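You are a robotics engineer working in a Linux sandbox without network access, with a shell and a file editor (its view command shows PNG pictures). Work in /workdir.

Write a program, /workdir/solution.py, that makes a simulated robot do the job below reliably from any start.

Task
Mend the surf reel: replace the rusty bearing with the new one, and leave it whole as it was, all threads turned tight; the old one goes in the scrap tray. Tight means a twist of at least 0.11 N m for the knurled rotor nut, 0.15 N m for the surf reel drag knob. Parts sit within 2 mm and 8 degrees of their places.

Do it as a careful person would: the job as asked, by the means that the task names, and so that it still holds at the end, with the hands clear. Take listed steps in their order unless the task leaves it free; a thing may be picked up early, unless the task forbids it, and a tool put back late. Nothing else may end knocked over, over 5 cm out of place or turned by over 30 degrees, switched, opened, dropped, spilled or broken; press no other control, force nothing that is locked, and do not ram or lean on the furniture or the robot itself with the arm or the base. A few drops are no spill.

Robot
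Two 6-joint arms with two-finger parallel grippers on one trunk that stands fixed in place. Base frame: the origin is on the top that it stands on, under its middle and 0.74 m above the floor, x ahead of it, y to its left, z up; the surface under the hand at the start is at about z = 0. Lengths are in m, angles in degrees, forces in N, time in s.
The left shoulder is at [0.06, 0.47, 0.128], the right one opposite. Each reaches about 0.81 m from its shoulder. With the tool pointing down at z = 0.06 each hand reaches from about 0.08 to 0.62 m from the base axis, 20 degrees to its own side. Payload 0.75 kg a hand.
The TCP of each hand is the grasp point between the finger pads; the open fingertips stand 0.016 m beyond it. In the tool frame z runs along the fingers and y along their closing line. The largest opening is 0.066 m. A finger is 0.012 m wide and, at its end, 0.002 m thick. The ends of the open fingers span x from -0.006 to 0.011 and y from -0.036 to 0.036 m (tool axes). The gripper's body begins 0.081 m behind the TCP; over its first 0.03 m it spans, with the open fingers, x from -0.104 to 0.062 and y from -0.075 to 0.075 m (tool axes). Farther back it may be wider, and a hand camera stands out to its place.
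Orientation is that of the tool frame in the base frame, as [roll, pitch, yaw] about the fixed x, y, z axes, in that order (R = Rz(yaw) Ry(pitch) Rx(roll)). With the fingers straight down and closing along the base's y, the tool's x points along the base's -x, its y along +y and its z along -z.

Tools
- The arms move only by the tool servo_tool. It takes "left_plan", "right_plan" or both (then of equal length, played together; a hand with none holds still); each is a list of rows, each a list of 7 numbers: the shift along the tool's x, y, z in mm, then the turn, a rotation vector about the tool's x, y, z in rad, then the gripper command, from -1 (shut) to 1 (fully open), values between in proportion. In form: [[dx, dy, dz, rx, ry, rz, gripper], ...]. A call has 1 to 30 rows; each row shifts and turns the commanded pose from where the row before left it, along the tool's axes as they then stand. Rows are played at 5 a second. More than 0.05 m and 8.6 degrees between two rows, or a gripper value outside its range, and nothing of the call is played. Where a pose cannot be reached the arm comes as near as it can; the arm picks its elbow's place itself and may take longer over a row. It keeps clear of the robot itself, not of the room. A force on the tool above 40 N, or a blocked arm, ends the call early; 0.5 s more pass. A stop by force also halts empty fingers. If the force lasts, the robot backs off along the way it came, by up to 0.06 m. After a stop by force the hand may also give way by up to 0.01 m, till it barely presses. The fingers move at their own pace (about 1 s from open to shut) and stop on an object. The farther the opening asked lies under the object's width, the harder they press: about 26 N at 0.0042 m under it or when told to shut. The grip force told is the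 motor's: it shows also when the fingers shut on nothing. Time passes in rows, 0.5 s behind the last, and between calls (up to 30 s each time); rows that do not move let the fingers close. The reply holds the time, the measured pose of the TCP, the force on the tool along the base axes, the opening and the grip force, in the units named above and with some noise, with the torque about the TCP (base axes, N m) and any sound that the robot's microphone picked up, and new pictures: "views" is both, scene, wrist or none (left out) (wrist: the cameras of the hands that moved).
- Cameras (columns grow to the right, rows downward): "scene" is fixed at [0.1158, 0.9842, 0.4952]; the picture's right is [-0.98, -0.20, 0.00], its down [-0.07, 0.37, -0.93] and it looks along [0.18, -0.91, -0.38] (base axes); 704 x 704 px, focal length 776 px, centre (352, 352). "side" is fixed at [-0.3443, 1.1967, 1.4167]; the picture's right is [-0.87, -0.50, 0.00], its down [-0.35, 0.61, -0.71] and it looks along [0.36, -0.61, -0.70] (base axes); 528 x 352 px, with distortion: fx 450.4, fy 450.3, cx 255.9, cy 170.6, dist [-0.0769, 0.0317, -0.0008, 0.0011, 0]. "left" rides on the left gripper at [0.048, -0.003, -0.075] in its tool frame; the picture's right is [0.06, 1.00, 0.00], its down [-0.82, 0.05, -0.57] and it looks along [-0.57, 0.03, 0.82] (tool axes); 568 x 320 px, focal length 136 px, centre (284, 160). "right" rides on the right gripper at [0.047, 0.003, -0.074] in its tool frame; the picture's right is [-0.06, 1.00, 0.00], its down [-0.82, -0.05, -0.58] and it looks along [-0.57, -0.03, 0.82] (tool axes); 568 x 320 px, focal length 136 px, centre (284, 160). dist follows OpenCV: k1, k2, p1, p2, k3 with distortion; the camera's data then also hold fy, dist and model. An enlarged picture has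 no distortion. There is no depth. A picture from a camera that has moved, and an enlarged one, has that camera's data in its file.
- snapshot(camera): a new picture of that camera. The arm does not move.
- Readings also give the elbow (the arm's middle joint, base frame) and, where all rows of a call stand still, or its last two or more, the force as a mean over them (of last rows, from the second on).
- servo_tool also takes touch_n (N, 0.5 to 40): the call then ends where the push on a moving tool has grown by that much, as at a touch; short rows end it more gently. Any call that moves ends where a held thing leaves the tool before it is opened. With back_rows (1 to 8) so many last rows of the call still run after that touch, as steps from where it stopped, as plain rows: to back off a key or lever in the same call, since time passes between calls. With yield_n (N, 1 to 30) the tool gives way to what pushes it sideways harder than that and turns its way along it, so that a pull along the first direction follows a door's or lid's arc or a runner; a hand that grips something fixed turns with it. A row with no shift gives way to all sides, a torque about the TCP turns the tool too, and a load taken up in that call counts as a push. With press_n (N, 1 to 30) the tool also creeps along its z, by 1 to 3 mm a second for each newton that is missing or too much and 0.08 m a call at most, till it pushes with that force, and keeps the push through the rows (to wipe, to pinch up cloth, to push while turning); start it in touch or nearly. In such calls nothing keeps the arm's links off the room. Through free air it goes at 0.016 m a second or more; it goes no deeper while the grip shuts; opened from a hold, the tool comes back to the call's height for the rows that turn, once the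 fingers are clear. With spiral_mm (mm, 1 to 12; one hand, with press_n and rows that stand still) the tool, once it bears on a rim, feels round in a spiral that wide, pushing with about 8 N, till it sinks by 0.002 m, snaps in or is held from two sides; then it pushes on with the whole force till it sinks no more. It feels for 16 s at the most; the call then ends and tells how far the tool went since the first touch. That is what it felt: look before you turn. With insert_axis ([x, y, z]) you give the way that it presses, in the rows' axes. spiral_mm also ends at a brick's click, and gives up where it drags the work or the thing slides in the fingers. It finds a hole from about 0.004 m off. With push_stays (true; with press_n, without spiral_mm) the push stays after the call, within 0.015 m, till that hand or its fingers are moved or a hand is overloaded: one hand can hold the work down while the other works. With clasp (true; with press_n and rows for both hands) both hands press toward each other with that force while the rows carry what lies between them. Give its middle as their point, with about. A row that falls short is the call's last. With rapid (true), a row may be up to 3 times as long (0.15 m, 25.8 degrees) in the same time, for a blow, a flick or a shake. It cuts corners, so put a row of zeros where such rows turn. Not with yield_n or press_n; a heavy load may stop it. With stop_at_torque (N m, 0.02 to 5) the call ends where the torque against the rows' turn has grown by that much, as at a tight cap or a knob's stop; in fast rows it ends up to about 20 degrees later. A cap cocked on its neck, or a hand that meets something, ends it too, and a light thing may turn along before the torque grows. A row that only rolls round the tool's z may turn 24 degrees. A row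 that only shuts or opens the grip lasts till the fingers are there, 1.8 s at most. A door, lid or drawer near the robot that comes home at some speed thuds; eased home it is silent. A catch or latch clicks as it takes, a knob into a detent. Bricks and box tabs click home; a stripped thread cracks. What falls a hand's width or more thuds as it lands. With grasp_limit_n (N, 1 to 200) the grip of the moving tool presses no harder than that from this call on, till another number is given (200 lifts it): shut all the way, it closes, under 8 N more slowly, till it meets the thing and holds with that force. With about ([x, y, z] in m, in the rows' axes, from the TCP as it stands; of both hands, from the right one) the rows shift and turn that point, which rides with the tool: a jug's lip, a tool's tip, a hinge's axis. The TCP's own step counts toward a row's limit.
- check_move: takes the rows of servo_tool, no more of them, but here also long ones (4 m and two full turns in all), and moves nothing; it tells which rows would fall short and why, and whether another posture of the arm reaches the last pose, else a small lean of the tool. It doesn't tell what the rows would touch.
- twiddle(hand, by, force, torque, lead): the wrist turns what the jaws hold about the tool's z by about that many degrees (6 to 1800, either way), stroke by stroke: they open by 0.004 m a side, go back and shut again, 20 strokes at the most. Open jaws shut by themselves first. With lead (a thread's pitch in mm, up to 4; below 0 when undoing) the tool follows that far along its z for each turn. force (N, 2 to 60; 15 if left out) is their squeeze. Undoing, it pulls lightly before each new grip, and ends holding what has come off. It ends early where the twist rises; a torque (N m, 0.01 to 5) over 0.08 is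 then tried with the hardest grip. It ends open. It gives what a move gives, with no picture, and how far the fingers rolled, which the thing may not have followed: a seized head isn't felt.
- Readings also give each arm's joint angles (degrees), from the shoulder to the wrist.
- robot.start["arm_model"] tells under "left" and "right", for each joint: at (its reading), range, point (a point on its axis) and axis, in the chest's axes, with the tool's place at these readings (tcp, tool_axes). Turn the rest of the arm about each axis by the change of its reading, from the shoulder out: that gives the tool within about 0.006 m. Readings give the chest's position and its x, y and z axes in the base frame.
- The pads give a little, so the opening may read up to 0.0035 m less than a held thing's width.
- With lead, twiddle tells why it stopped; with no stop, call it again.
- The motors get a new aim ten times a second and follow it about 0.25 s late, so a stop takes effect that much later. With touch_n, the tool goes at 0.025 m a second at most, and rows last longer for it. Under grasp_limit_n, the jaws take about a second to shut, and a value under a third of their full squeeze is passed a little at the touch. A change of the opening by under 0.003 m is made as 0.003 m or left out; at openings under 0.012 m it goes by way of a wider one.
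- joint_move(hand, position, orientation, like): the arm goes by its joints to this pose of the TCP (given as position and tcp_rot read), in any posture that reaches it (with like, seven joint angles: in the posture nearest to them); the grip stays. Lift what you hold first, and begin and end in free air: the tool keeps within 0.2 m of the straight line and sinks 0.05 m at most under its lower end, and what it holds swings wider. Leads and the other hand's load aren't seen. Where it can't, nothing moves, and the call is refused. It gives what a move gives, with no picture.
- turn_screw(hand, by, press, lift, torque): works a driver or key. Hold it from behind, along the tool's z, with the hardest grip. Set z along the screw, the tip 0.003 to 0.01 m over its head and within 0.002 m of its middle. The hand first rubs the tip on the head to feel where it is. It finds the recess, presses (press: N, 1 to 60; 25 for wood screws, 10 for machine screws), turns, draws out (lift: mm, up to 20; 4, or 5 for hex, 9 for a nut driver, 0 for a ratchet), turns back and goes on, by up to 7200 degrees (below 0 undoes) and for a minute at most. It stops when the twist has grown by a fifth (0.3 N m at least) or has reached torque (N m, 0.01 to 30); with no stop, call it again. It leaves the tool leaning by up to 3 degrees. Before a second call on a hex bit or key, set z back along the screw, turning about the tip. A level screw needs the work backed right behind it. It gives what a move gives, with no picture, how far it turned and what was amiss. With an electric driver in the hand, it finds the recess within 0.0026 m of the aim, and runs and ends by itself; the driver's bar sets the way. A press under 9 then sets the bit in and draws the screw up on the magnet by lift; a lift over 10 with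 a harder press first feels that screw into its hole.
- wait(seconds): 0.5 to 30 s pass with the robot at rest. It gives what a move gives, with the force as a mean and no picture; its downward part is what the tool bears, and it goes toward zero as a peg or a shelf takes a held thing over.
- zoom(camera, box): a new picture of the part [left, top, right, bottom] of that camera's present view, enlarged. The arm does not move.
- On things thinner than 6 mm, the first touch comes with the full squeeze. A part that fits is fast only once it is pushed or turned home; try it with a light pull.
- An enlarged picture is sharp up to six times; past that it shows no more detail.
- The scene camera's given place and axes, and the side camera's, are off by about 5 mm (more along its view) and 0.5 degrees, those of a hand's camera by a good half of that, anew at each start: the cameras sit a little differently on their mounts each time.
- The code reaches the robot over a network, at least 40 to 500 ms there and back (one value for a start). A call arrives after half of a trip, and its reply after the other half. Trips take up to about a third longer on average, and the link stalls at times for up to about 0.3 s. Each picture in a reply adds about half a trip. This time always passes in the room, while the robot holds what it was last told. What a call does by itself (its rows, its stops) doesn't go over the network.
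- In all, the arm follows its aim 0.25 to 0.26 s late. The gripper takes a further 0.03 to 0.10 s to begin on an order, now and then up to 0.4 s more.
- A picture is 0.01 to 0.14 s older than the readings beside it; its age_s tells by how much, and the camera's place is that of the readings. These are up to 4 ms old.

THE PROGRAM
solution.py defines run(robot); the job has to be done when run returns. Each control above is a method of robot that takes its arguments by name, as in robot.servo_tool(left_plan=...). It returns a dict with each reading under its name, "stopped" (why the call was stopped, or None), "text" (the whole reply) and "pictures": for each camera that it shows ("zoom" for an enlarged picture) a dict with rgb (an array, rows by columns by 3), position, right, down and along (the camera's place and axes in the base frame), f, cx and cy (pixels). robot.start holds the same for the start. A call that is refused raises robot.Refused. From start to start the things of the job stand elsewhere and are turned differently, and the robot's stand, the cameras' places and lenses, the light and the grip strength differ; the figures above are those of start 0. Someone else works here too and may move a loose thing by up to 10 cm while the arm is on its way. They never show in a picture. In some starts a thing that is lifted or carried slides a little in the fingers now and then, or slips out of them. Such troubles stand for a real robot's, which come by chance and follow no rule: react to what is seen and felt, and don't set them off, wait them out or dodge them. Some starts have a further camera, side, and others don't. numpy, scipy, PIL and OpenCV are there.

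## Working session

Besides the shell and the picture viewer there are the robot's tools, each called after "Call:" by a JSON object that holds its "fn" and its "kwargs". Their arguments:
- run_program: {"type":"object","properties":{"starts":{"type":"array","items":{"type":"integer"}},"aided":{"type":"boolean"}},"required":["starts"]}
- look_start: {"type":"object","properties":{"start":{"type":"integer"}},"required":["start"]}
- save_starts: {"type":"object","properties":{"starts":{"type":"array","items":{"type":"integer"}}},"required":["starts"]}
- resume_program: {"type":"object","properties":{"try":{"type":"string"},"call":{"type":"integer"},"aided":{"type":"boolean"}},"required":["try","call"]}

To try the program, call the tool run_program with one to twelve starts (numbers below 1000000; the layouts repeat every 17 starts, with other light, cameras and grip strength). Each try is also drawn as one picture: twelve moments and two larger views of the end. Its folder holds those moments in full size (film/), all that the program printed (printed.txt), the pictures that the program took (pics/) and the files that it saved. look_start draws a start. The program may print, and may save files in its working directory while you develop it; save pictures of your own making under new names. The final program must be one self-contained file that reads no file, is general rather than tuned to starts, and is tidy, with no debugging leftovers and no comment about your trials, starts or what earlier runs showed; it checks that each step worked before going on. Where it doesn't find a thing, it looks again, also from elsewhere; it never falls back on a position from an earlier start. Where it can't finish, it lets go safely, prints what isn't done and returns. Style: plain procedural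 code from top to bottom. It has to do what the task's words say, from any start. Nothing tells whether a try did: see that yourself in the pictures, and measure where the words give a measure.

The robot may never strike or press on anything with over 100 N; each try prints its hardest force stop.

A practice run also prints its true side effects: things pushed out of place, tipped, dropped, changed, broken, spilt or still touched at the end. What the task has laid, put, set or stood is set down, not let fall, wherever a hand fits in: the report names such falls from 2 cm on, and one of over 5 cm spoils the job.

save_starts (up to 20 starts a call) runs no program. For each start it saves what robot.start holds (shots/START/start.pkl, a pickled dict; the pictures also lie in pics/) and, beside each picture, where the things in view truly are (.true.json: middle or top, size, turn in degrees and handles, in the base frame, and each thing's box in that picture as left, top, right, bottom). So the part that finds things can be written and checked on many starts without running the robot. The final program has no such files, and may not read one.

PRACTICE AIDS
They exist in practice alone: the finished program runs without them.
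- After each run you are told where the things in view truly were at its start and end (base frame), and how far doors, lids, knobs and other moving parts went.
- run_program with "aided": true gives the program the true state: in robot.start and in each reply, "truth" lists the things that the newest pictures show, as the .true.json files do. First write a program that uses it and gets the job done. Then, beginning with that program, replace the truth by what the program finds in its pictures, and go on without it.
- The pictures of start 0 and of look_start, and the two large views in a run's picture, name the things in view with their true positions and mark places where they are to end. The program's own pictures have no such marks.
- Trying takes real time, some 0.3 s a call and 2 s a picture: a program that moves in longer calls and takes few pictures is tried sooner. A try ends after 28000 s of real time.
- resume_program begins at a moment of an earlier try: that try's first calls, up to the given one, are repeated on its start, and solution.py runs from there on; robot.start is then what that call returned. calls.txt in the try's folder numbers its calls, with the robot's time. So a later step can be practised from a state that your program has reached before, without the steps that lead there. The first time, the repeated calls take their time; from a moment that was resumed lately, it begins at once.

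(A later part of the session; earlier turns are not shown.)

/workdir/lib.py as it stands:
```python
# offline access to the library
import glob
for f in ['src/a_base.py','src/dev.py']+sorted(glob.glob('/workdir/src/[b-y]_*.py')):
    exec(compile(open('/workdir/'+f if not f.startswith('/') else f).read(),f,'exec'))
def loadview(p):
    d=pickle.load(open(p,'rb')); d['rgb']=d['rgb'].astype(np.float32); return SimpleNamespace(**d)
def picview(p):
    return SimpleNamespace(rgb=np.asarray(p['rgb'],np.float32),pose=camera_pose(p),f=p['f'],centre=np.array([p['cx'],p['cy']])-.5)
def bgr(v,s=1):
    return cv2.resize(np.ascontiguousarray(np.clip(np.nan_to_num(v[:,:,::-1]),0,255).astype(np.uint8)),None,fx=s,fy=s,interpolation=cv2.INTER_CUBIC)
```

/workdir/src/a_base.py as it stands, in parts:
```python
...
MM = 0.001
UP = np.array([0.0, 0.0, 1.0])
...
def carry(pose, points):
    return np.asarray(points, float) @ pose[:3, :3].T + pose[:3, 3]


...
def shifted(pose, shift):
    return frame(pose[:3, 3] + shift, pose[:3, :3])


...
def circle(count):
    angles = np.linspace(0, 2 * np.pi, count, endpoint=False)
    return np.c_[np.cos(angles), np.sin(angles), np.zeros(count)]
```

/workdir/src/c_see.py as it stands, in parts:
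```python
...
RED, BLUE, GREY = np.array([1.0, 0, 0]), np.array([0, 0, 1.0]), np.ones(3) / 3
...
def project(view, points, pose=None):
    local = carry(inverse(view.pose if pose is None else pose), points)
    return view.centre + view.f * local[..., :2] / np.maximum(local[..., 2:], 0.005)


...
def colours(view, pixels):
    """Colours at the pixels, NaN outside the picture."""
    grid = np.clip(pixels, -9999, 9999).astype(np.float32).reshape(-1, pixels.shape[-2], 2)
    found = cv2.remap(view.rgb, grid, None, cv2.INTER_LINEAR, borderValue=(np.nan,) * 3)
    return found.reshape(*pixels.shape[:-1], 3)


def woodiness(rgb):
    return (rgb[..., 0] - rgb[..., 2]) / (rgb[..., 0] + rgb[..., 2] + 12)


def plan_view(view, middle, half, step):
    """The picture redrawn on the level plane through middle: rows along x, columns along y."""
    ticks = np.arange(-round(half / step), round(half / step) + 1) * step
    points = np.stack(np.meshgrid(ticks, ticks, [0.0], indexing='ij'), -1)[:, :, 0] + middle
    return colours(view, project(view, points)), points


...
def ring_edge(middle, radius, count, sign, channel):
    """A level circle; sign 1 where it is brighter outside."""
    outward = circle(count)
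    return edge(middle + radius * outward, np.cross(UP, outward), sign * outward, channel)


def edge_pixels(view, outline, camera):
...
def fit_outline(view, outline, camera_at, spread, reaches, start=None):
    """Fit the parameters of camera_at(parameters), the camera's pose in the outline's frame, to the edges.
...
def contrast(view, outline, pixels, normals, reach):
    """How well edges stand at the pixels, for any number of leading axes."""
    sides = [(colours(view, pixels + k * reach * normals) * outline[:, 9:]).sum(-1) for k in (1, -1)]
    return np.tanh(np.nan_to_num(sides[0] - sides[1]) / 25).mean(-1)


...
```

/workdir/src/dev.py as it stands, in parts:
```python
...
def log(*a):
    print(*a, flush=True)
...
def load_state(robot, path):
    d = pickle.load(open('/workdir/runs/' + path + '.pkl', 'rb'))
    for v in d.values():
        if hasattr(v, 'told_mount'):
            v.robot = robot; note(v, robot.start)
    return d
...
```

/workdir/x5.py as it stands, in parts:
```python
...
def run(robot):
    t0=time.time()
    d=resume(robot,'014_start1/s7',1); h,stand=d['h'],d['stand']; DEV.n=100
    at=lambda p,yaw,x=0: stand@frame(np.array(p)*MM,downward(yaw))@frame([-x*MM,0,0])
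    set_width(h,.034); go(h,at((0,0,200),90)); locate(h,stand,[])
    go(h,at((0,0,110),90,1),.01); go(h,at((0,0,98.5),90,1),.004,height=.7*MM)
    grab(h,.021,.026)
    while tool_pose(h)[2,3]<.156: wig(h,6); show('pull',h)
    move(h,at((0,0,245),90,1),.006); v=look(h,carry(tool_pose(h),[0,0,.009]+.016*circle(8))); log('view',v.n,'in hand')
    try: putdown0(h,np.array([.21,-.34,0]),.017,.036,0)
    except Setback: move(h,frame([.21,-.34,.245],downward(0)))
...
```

Call:
{"fn": "resume_program", "kwargs": {"try": "014_start1", "call": 273, "aided": true}}

```text
start 1: the program crashed; ended at 595 s after 64 calls; force stops 0; side effects: none; picture: runs/026_start1/film.png
truly, at the start (base frame, m): new bearing middle [0.482, -0.169, 0.005], turned 61.0 degrees; reel rotor middle [0.275, -0.18, 0.114], turned -90.0 degrees; surf reel spool middle [0.29, -0.18, 0.141], turned -90.0 degrees; surf reel drag knob middle [0.29, -0.18, 0.169], turned -90.0 degrees; scrap top [0.29, 0.01, 0.004], turned -90.0 degrees; yellow ferrule cap middle [0.345, 0.56, 0.009], turned 90.0 degrees; winding check middle [0.245, 0.56, 0.005], turned -90.0 degrees; tapered fore grip middle [0.375, 0.63, 0.017], turned -90.0 degrees; red lock nut middle [0.245, 0.63, 0.007], turned 90.0 degrees; reel seat middle [0.375, 0.7, 0.037], turned -90.0 degrees; scrap tray middle [0.29, 0.01, 0.012], turned -90.0 degrees
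truly, at the end (base frame, m): new bearing middle [0.469, -0.158, 0.005], turned 63.0 degrees; reel rotor middle [0.266, -0.524, 0.032], turned -93.0 degrees; red shim washer middle [0.377, -0.47, 0.002], turned 177.0 degrees; surf reel spool middle [0.298, -0.399, 0.024], turned -173.0 degrees; knurled rotor nut middle [0.379, -0.532, 0.005], turned 150.0 degrees; surf reel drag knob middle [0.377, -0.399, 0.009], turned -1.0 degrees; rusty bearing middle [0.208, -0.337, 0.005], turned 179.0 degrees; scrap top [0.29, 0.01, 0.004], turned -90.0 degrees; scrap tray middle [0.29, 0.01, 0.012], turned -90.0 degrees; leaflet middle [0.541, 0.131, 0.133], turned -89.0 degrees; yellow ferrule cap middle [0.345, 0.56, 0.009], turned 90.0 degrees; winding check middle [0.245, 0.56, 0.005], turned -90.0 degrees; tapered fore grip middle [0.375, 0.63, 0.017], turned -90.0 degrees; red lock nut middle [0.245, 0.63, 0.007], turned 90.0 degrees; reel seat middle [0.375, 0.7, 0.037], turned -90.0 degrees
.05, 0.01] w 0.0226 32.9  []
view 102 in hand
settled 4 [ 0.6  0.5 -2.2] [-0.7  0.3  0.1]
settled 2 [-0.4  0.8 -1.1] [ 0.5 -0.   0.3]
down t 545.9 p [ 209.7 -339.3   24.2] tilt [-0.   0.3] yaw 0.3 F [-0.4, 0.6, 0.7] T [-0.07, 0.05, 0.0] w 0.0226 32.3  []
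down t 547.5 p [ 210.6 -340.7   20.5] tilt [-0.1  0.2] yaw -0.2 F [-0.1, 0.6, 0.9] T [-0.07, 0.05, 0.0] w 0.0226 32.8  []
down t 548.9 p [ 209.3 -340.1   17.7] tilt [-0.  -0.3] yaw -0.3 F [0.9, -0.9, 1.5] T [-0.02, 0.06, -0.04] w 0.0226 32.9  []
down t 550.3 p [ 210.1 -339.5   15.9] tilt [ 0.2 -0.1] yaw 0.1 F [-0.3, 0.7, 5.4] T [-0.05, 0.13, 0.04] w 0.0226 32.9  []
settled 1 [-0.2 -1.   3.3] [ 0.  -0.5 -0.3]
settled 2 [-0.3  1.2  1.5] [0.4 0.3 0.3]
view 104
settled 1 [-0.1 -1.9 -3.1] [-0.4  0.3  1.4]
view 105
settled 4 [ 0.1 -0.1 -0.8] [ 0.2 -0.4  0.1]
view 106
NOT settled [-1.6  1.9 -0.9] [-0.5  0.3  0.5]
at nb t 590.3 p [ 490.6 -176.    17.1] tilt [-16.7  17.7] yaw -45.5 F [6.5, -1.1, 12.1] T [-0.2, 0.14, 0.09] w 0.0351 0.0  []
grab t 592.4 p [ 487.4 -173.2   17.3] tilt [-17.   17.3] yaw -44.9 F [1.6, -3.0, 10.7] T [-0.01, 0.01, -0.03] w 0.0224 33.3  []
STOPPED t 595.3 p [ 481.7 -160.3  167.3] tilt [-18.6  16.2] yaw -43.4 F [1.3, 0.5, -0.7] T [-0.04, 0.04, 0.01] w 0.0 24.7 stopped in row 9 (right hand): the held thing left the tool; the commanded pose is now the measured one ['heard: thud', 'stopped in row 9 (right hand): the held thing left the tool; the commanded pose is now the measured one']
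Traceback (most recent call last):
  File "solution.py", line 661, in run
    move(h,shifted(g,[0,0,.16]),.02); look(h,carry(tool_pose(h),[0,0,.009]+.016*circle(8)))
    ~~~~^^^^^^^^^^^^^^^^^^^^^^^^^^^^
  File "solution.py", line 297, in move
    follow(hand, path, **options)
    ~~~~~~^^^^^^^^^^^^^^^^^^^^^^^
  File "solution.py", line 246, in follow
    command(hand, aims, rest, **options)
    ~~~~~~~^^^^^^^^^^^^^^^^^^^^^^^^^^^^^
  File "solution.py", line 234, in command
    play(hand, rows + still(hand, rest), **options)
    ~~~~^^^^^^^^^^^^^^^^^^^^^^^^^^^^^^^^^^^^^^^^^^^
  File "solution.py", line 220, in play
    raise Setback(hand.reply['stopped'] or 'the arm fell short')
<run_path>.Setback: stopped in row 9 (right hand): the held thing left the tool; the commanded pose is now the measured one
```

```bash
cd /workdir; grep -v -E '^(settled|view|stand fit|pull)' runs/026_start1/printed.txt | cut -c1-150 | head -130
```

```text
grab t 496.6 p [ 290.3 -179.9   98.2] tilt [-0.1 -0.1] yaw -268.5 F [-2.0, -0.6, 5.6] T [-0.04, 0.13, 0.02] w 0.0226 33.5  []
down t 545.9 p [ 209.7 -339.3   24.2] tilt [-0.   0.3] yaw 0.3 F [-0.4, 0.6, 0.7] T [-0.07, 0.05, 0.0] w 0.0226 32.3  []
down t 547.5 p [ 210.6 -340.7   20.5] tilt [-0.1  0.2] yaw -0.2 F [-0.1, 0.6, 0.9] T [-0.07, 0.05, 0.0] w 0.0226 32.8  []
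down t 548.9 p [ 209.3 -340.1   17.7] tilt [-0.  -0.3] yaw -0.3 F [0.9, -0.9, 1.5] T [-0.02, 0.06, -0.04] w 0.0226 32.9  []
down t 550.3 p [ 210.1 -339.5   15.9] tilt [ 0.2 -0.1] yaw 0.1 F [-0.3, 0.7, 5.4] T [-0.05, 0.13, 0.04] w 0.0226 32.9  []
NOT settled [-1.6  1.9 -0.9] [-0.5  0.3  0.5]
at nb t 590.3 p [ 490.6 -176.    17.1] tilt [-16.7  17.7] yaw -45.5 F [6.5, -1.1, 12.1] T [-0.2, 0.14, 0.09] w 0.0351 0.0  []
grab t 592.4 p [ 487.4 -173.2   17.3] tilt [-17.   17.3] yaw -44.9 F [1.6, -3.0, 10.7] T [-0.01, 0.01, -0.03] w 0.0224 33.3  []
STOPPED t 595.3 p [ 481.7 -160.3  167.3] tilt [-18.6  16.2] yaw -43.4 F [1.3, 0.5, -0.7] T [-0.04, 0.04, 0.01] w 0.0 24.7 stopped in row 9 (right hand
Traceback (most recent call last):
  File "solution.py", line 661, in run
    move(h,shifted(g,[0,0,.16]),.02); look(h,carry(tool_pose(h),[0,0,.009]+.016*circle(8)))
    ~~~~^^^^^^^^^^^^^^^^^^^^^^^^^^^^
  File "solution.py", line 297, in move
    follow(hand, path, **options)
    ~~~~~~^^^^^^^^^^^^^^^^^^^^^^^
  File "solution.py", line 246, in follow
    command(hand, aims, rest, **options)
    ~~~~~~~^^^^^^^^^^^^^^^^^^^^^^^^^^^^^
  File "solution.py", line 234, in command
    play(hand, rows + still(hand, rest), **options)
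    ~~~~^^^^^^^^^^^^^^^^^^^^^^^^^^^^^^^^^^^^^^^^^^^
  File "solution.py", line 220, in play
    raise Setback(hand.reply['stopped'] or 'the arm fell short')
<run_path>.Setback: stopped in row 9 (right hand): the held thing left the tool; the commanded pose is now the measured one
```

```bash
cd /workdir && python3 - <<'EOF'
exec(open('lib.py').read())
vs=[loadview('runs/026_start1/views/%d.pkl'%k) for k in (104,105,106,107)]
cv2.imwrite('v/a.png',np.vstack([np.hstack([bgr(v.rgb,1.2) for v in vs[:2]]),np.hstack([bgr(v.rgb,1.2) for v in vs[2:]])]))
EOF
```

```text
(no output)
```

View /workdir/v/a.png

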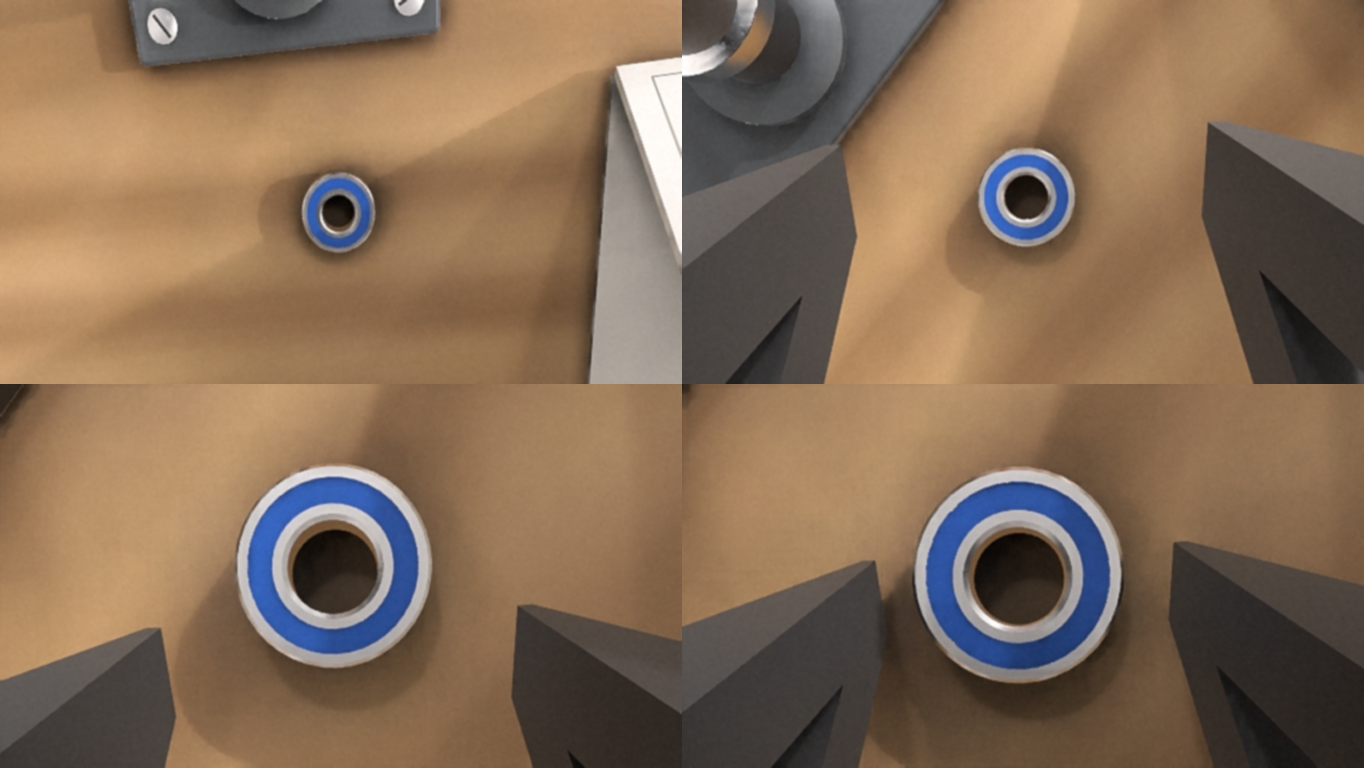

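```bash
cd /workdir && python3 - <<'EOF'
exec(open('lib.py').read())
vs=[loadview('runs/014_start1/views/%03d.pkl'%k) for k in range(1,26)]+[loadview('runs/026_start1/views/103.pkl')]
sel=[vs[k-1] for k in (4,6,7,9,10,12,14,16,17,19,21,26)]
ims=[cv2.putText(bgr(v.rgb,.85),str(v.n),(5,20),0,.7,(0,255,255),2) for v in sel]
h=min(i.shape[0] for i in ims); w=min(i.shape[1] for i in ims); ims=[i[:h,:w] for i in ims]
cv2.imwrite('v/a.png',np.vstack([np.hstack(ims[i:i+3]) for i in range(0,12,3)]))
EOF
```

```text
(no output)
```

View /workdir/v/a.png

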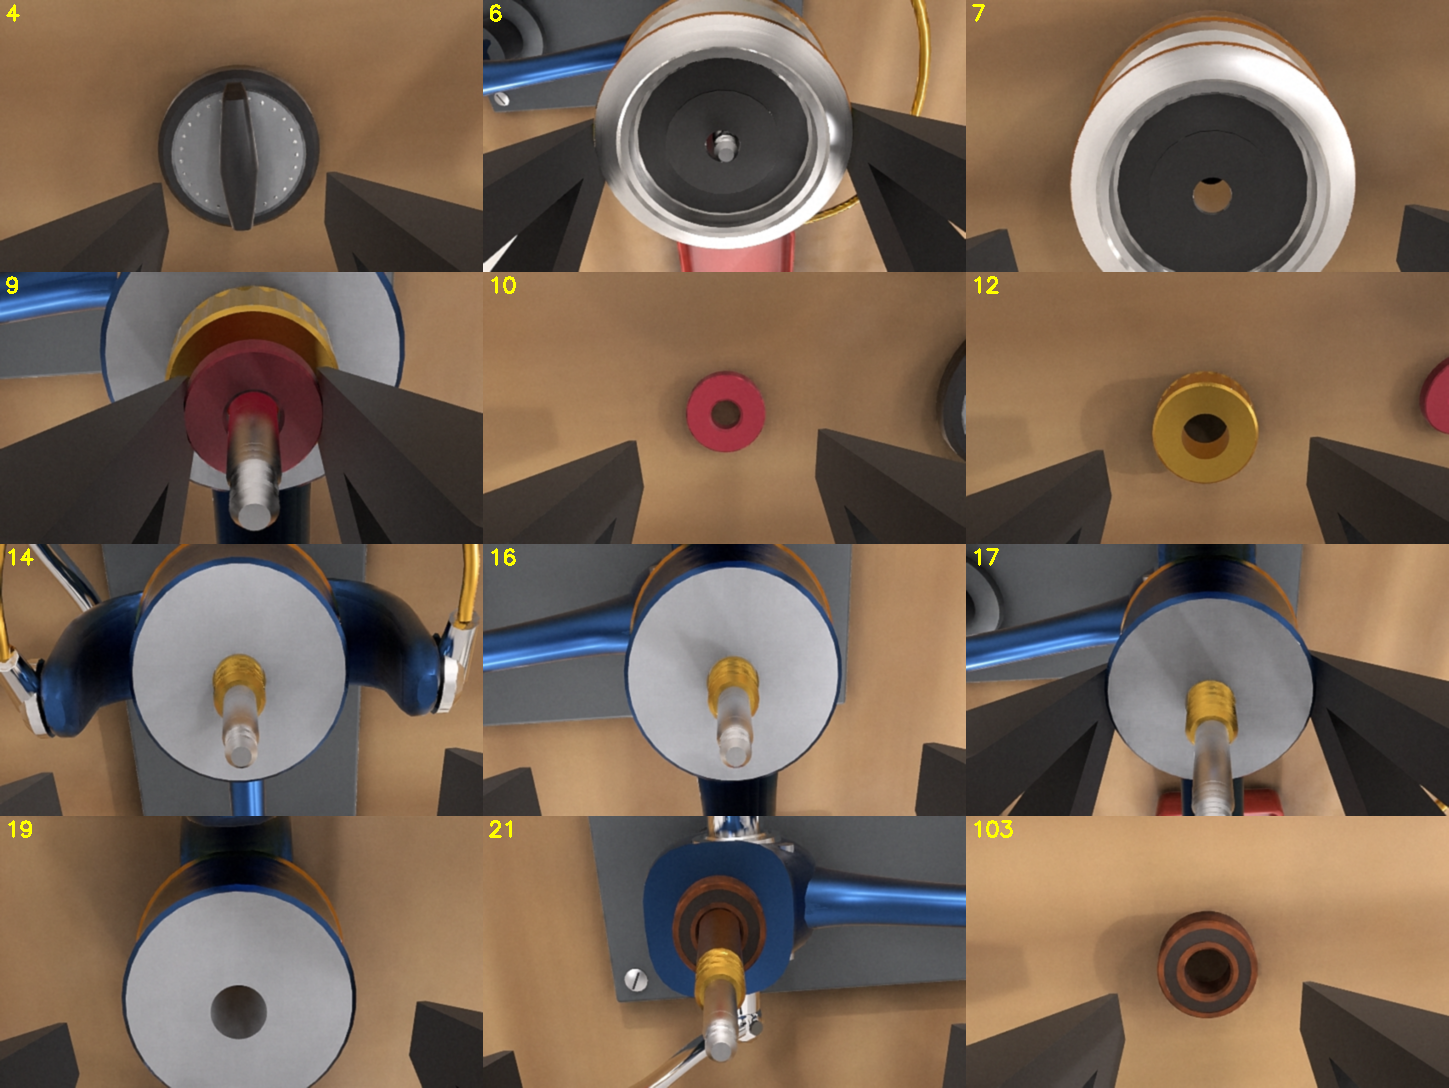

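```bash
cd /workdir && python3 - <<'EOF'
exec(open('lib.py').read())
L=pickle.load(open('layouts.pkl','rb'))
import json
for s in range(17):
    st=pickle.load(open('shots/%d/start.pkl'%s,'rb'))
    T={t['name']:t for t in (L[s].values() if isinstance(L[s],dict) else L[s])}
    c=np.array(T['surf reel spool']['centre'])
    out=[]
    for h in ('left','right'):
        v=picview(st['pictures'][h]); p=np.array(st[h+'_position'])*[1,1,0]
        rgb,_=plan_view(v,p+[-.03,0,0],.15,.004); w=rgb[woodiness(rgb)>.2]
        m=np.median(w,0); g=v.rgb[250:300,40:120].reshape(-1,3).mean(0)
        out.append('%s wood %s lr %.2f lb %.2f fing %s'%(h[0],m.round(),np.log(m[0]/m[1]),np.log(m[2]/m[1]),g.round()))
    print(s,' | '.join(out), np.round(st['left_position'],2), np.round(st['right_position'],2))
EOF
```

```text
0 l wood [123.  88.  57.] lr 0.33 lb -0.44 fing [32. 29. 25.] | r wood [89. 67. 43.] lr 0.28 lb -0.44 fing [20. 20. 17.] [0.26 0.12 0.33] [ 0.3  -0.47  0.32]
1 l wood [178. 141. 100.] lr 0.23 lb -0.35 fing [39. 38. 36.] | r wood [126.  95.  67.] lr 0.28 lb -0.35 fing [34. 31. 30.] [0.3  0.47 0.32] [ 0.29 -0.3   0.33]
2 l wood [126.  91.  59.] lr 0.32 lb -0.43 fing [30. 28. 25.] | r wood [116.  87.  58.] lr 0.28 lb -0.40 fing [29. 27. 25.] [0.27 0.11 0.33] [ 0.3  -0.47  0.33]
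3 l wood [151. 110.  74.] lr 0.32 lb -0.39 fing [33. 28. 26.] | r wood [118.  90.  61.] lr 0.27 lb -0.39 fing [31. 30. 28.] [0.3  0.47 0.32] [ 0.27 -0.23  0.33]
4 l wood [155. 116.  81.] lr 0.28 lb -0.37 fing [39. 37. 34.] | r wood [133. 104.  71.] lr 0.25 lb -0.39 fing [35. 34. 32.] [0.27 0.11 0.33] [ 0.3  -0.18  0.33]
5 l wood [130.  98.  67.] lr 0.28 lb -0.38 fing [32. 31. 29.] | r wood [124. 100.  70.] lr 0.22 lb -0.35 fing [33. 34. 34.] [0.3  0.19 0.33] [ 0.27 -0.09  0.33]
6 l wood [140. 109.  75.] lr 0.25 lb -0.38 fing [30. 28. 27.] | r wood [116.  86.  57.] lr 0.30 lb -0.41 fing [27. 25. 22.] [0.3  0.47 0.33] [ 0.29 -0.2   0.33]
7 l wood [137.  96.  60.] lr 0.36 lb -0.46 fing [38. 32. 27.] | r wood [116.  90.  60.] lr 0.26 lb -0.40 fing [37. 37. 34.] [0.26 0.13 0.33] [ 0.3  -0.47  0.32]
8 l wood [153. 113.  76.] lr 0.30 lb -0.40 fing [35. 31. 29.] | r wood [113.  79.  50.] lr 0.36 lb -0.45 fing [30. 26. 22.] [0.3  0.47 0.32] [ 0.3  -0.29  0.33]
9 l wood [183. 143. 100.] lr 0.25 lb -0.35 fing [50. 49. 46.] | r wood [119.  93.  65.] lr 0.25 lb -0.36 fing [29. 28. 27.] [0.25 0.14 0.33] [ 0.28 -0.08  0.33]
10 l wood [118.  94.  68.] lr 0.23 lb -0.32 fing [17. 16. 17.] | r wood [90. 69. 47.] lr 0.26 lb -0.39 fing [30. 29. 28.] [0.3  0.47 0.33] [ 0.3  -0.3   0.33]
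11 l wood [114.  86.  61.] lr 0.29 lb -0.35 fing [27. 26. 25.] | r wood [124.  96.  68.] lr 0.26 lb -0.35 fing [24. 22. 22.] [0.27 0.11 0.33] [ 0.26 -0.13  0.33]
12 l wood [185. 138.  90.] lr 0.29 lb -0.43 fing [36. 32. 28.] | r wood [126.  90.  57.] lr 0.34 lb -0.46 fing [34. 29. 25.] [0.3  0.47 0.32] [ 0.31 -0.18  0.33]
13 l wood [129.  95.  64.] lr 0.31 lb -0.39 fing [31. 28. 26.] | r wood [111.  84.  56.] lr 0.28 lb -0.41 fing [28. 26. 24.] [0.28 0.09 0.33] [ 0.26 -0.13  0.33]
14 l wood [116.  83.  60.] lr 0.33 lb -0.33 fing [30. 30. 28.] | r wood [112.  86.  58.] lr 0.27 lb -0.39 fing [26. 25. 23.] [0.31 0.17 0.33] [ 0.27 -0.11  0.33]
15 l wood [100.  73.  51.] lr 0.32 lb -0.37 fing [21. 20. 19.] | r wood [115.  88.  60.] lr 0.26 lb -0.39 fing [29. 28. 26.] [0.3  0.18 0.33] [ 0.28 -0.07  0.33]
16 l wood [150. 115.  79.] lr 0.26 lb -0.38 fing [34. 32. 30.] | r wood [106.  83.  56.] lr 0.25 lb -0.38 fing [25. 25. 23.] [0.3  0.47 0.32] [ 0.31 -0.28  0.33]
```

```bash
cd /workdir
python3 - <<'EOF'
exec(open('lib.py').read())
from scipy.optimize import minimize
def rad_profile(v,c,z,rs):
    pts=np.array(c)+z*UP+rs[:,None,None]*circle(48)[None]
    return np.nanmedian(colours(v,project(v,pts)),1)
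for p,c,z,rings in (('026_start1/views/103',[.2095,-.3395,0],.0087,[(10.2,1),(7.0,-1)]),('026_start1/views/106',[.485,-.171,0],.0087,[(10.6,1),(7.3,-1)])):
    v=loadview('runs/%s.pkl'%p); c=np.array(c)
    ol=np.vstack([ring_edge(z*UP,r*MM,40,s,RED-BLUE) for r,s in rings])
    sh=np.array(list(itertools.product(np.arange(-8,8.1,.5),np.arange(-8,8.1,.5),[-3,0,3])))*MM
    pix,nor=edge_pixels(v,ol,shifted(v.pose,-c))
    sc=contrast(v,ol,project(v,ol[:,:3]+c+sh[:,None]),nor,4); c=c+sh[sc.argmax()]
    st,good,cov=fit_outline(v,ol,lambda s:shifted(v.pose,-c-s),[2*MM]*3,(8,5,3,3)); c=c+st
    print(p,c/MM,good.mean())
    rs=np.arange(4,14,.25)*MM
    pr=rad_profile(v,c,z,rs)
    print(' '.join('%.2f:%d'%(r/MM,x[0]-x[2]) for r,x in zip(rs,pr)))
# rotor plan views
ims=[]
st=load_state(None,'014_start1/s7')['stand'] if 0 else pickle.load(open('runs/014_start1/s7.pkl','rb'))['stand']
for k in (13,15,11,1+1,8):
    v=loadview('runs/014_start1/views/%03d.pkl'%k)
    rgb,_=plan_view(v,carry(st,[0,0,.14]),.075,.0004); ims.append(bgr(rgb))
v=loadview('runs/014_start1/views/018.pkl'); ims.append(cv2.resize(bgr(v.rgb),(ims[0].shape[1],ims[0].shape[0])))
cv2.imwrite('v/a.png',np.vstack([np.hstack(ims[:3]),np.hstack(ims[3:])])); print(st)
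EOF
```

```text
026_start1/views/103 [ 207.7498 -339.4035    1.7162] 0.525
4.00:19 4.25:19 4.50:19 4.75:19 5.00:23 5.25:34 5.50:48 5.75:57 6.00:68 6.25:77 6.50:78 6.75:76 7.00:66 7.25:46 7.50:26 7.75:16 8.00:14 8.25:14 8.50:15 8.75:14 9.00:14 9.25:14 9.50:14 9.75:19 10.00:29 10.25:51 10.50:69 10.75:78 11.00:79 11.25:78 11.50:74 11.75:74 12.00:57 12.25:59 12.50:61 12.75:61 13.00:63 13.25:65 13.50:66 13.75:66
026_start1/views/106 [ 482.3186 -167.3696   -0.5229] 0.4625
4.00:13 4.25:13 4.50:24 4.75:23 5.00:24 5.25:40 5.50:42 5.75:21 6.00:11 6.25:9 6.50:6 6.75:6 7.00:6 7.25:0 7.50:-38 7.75:-88 8.00:-113 8.25:-121 8.50:-123 8.75:-123 9.00:-124 9.25:-124 9.50:-124 9.75:-123 10.00:-121 10.25:-106 10.50:-66 10.75:-19 11.00:3 11.25:5 11.50:6 11.75:13 12.00:29 12.25:43 12.50:43 12.75:47 13.00:47 13.25:48 13.50:49 13.75:50
[[ 0.9997 -0.0262  0.      0.2923]
 [ 0.0262  0.9997  0.     -0.1814]
 [ 0.      0.      1.      0.    ]
 [ 0.      0.      0.      1.    ]]
```

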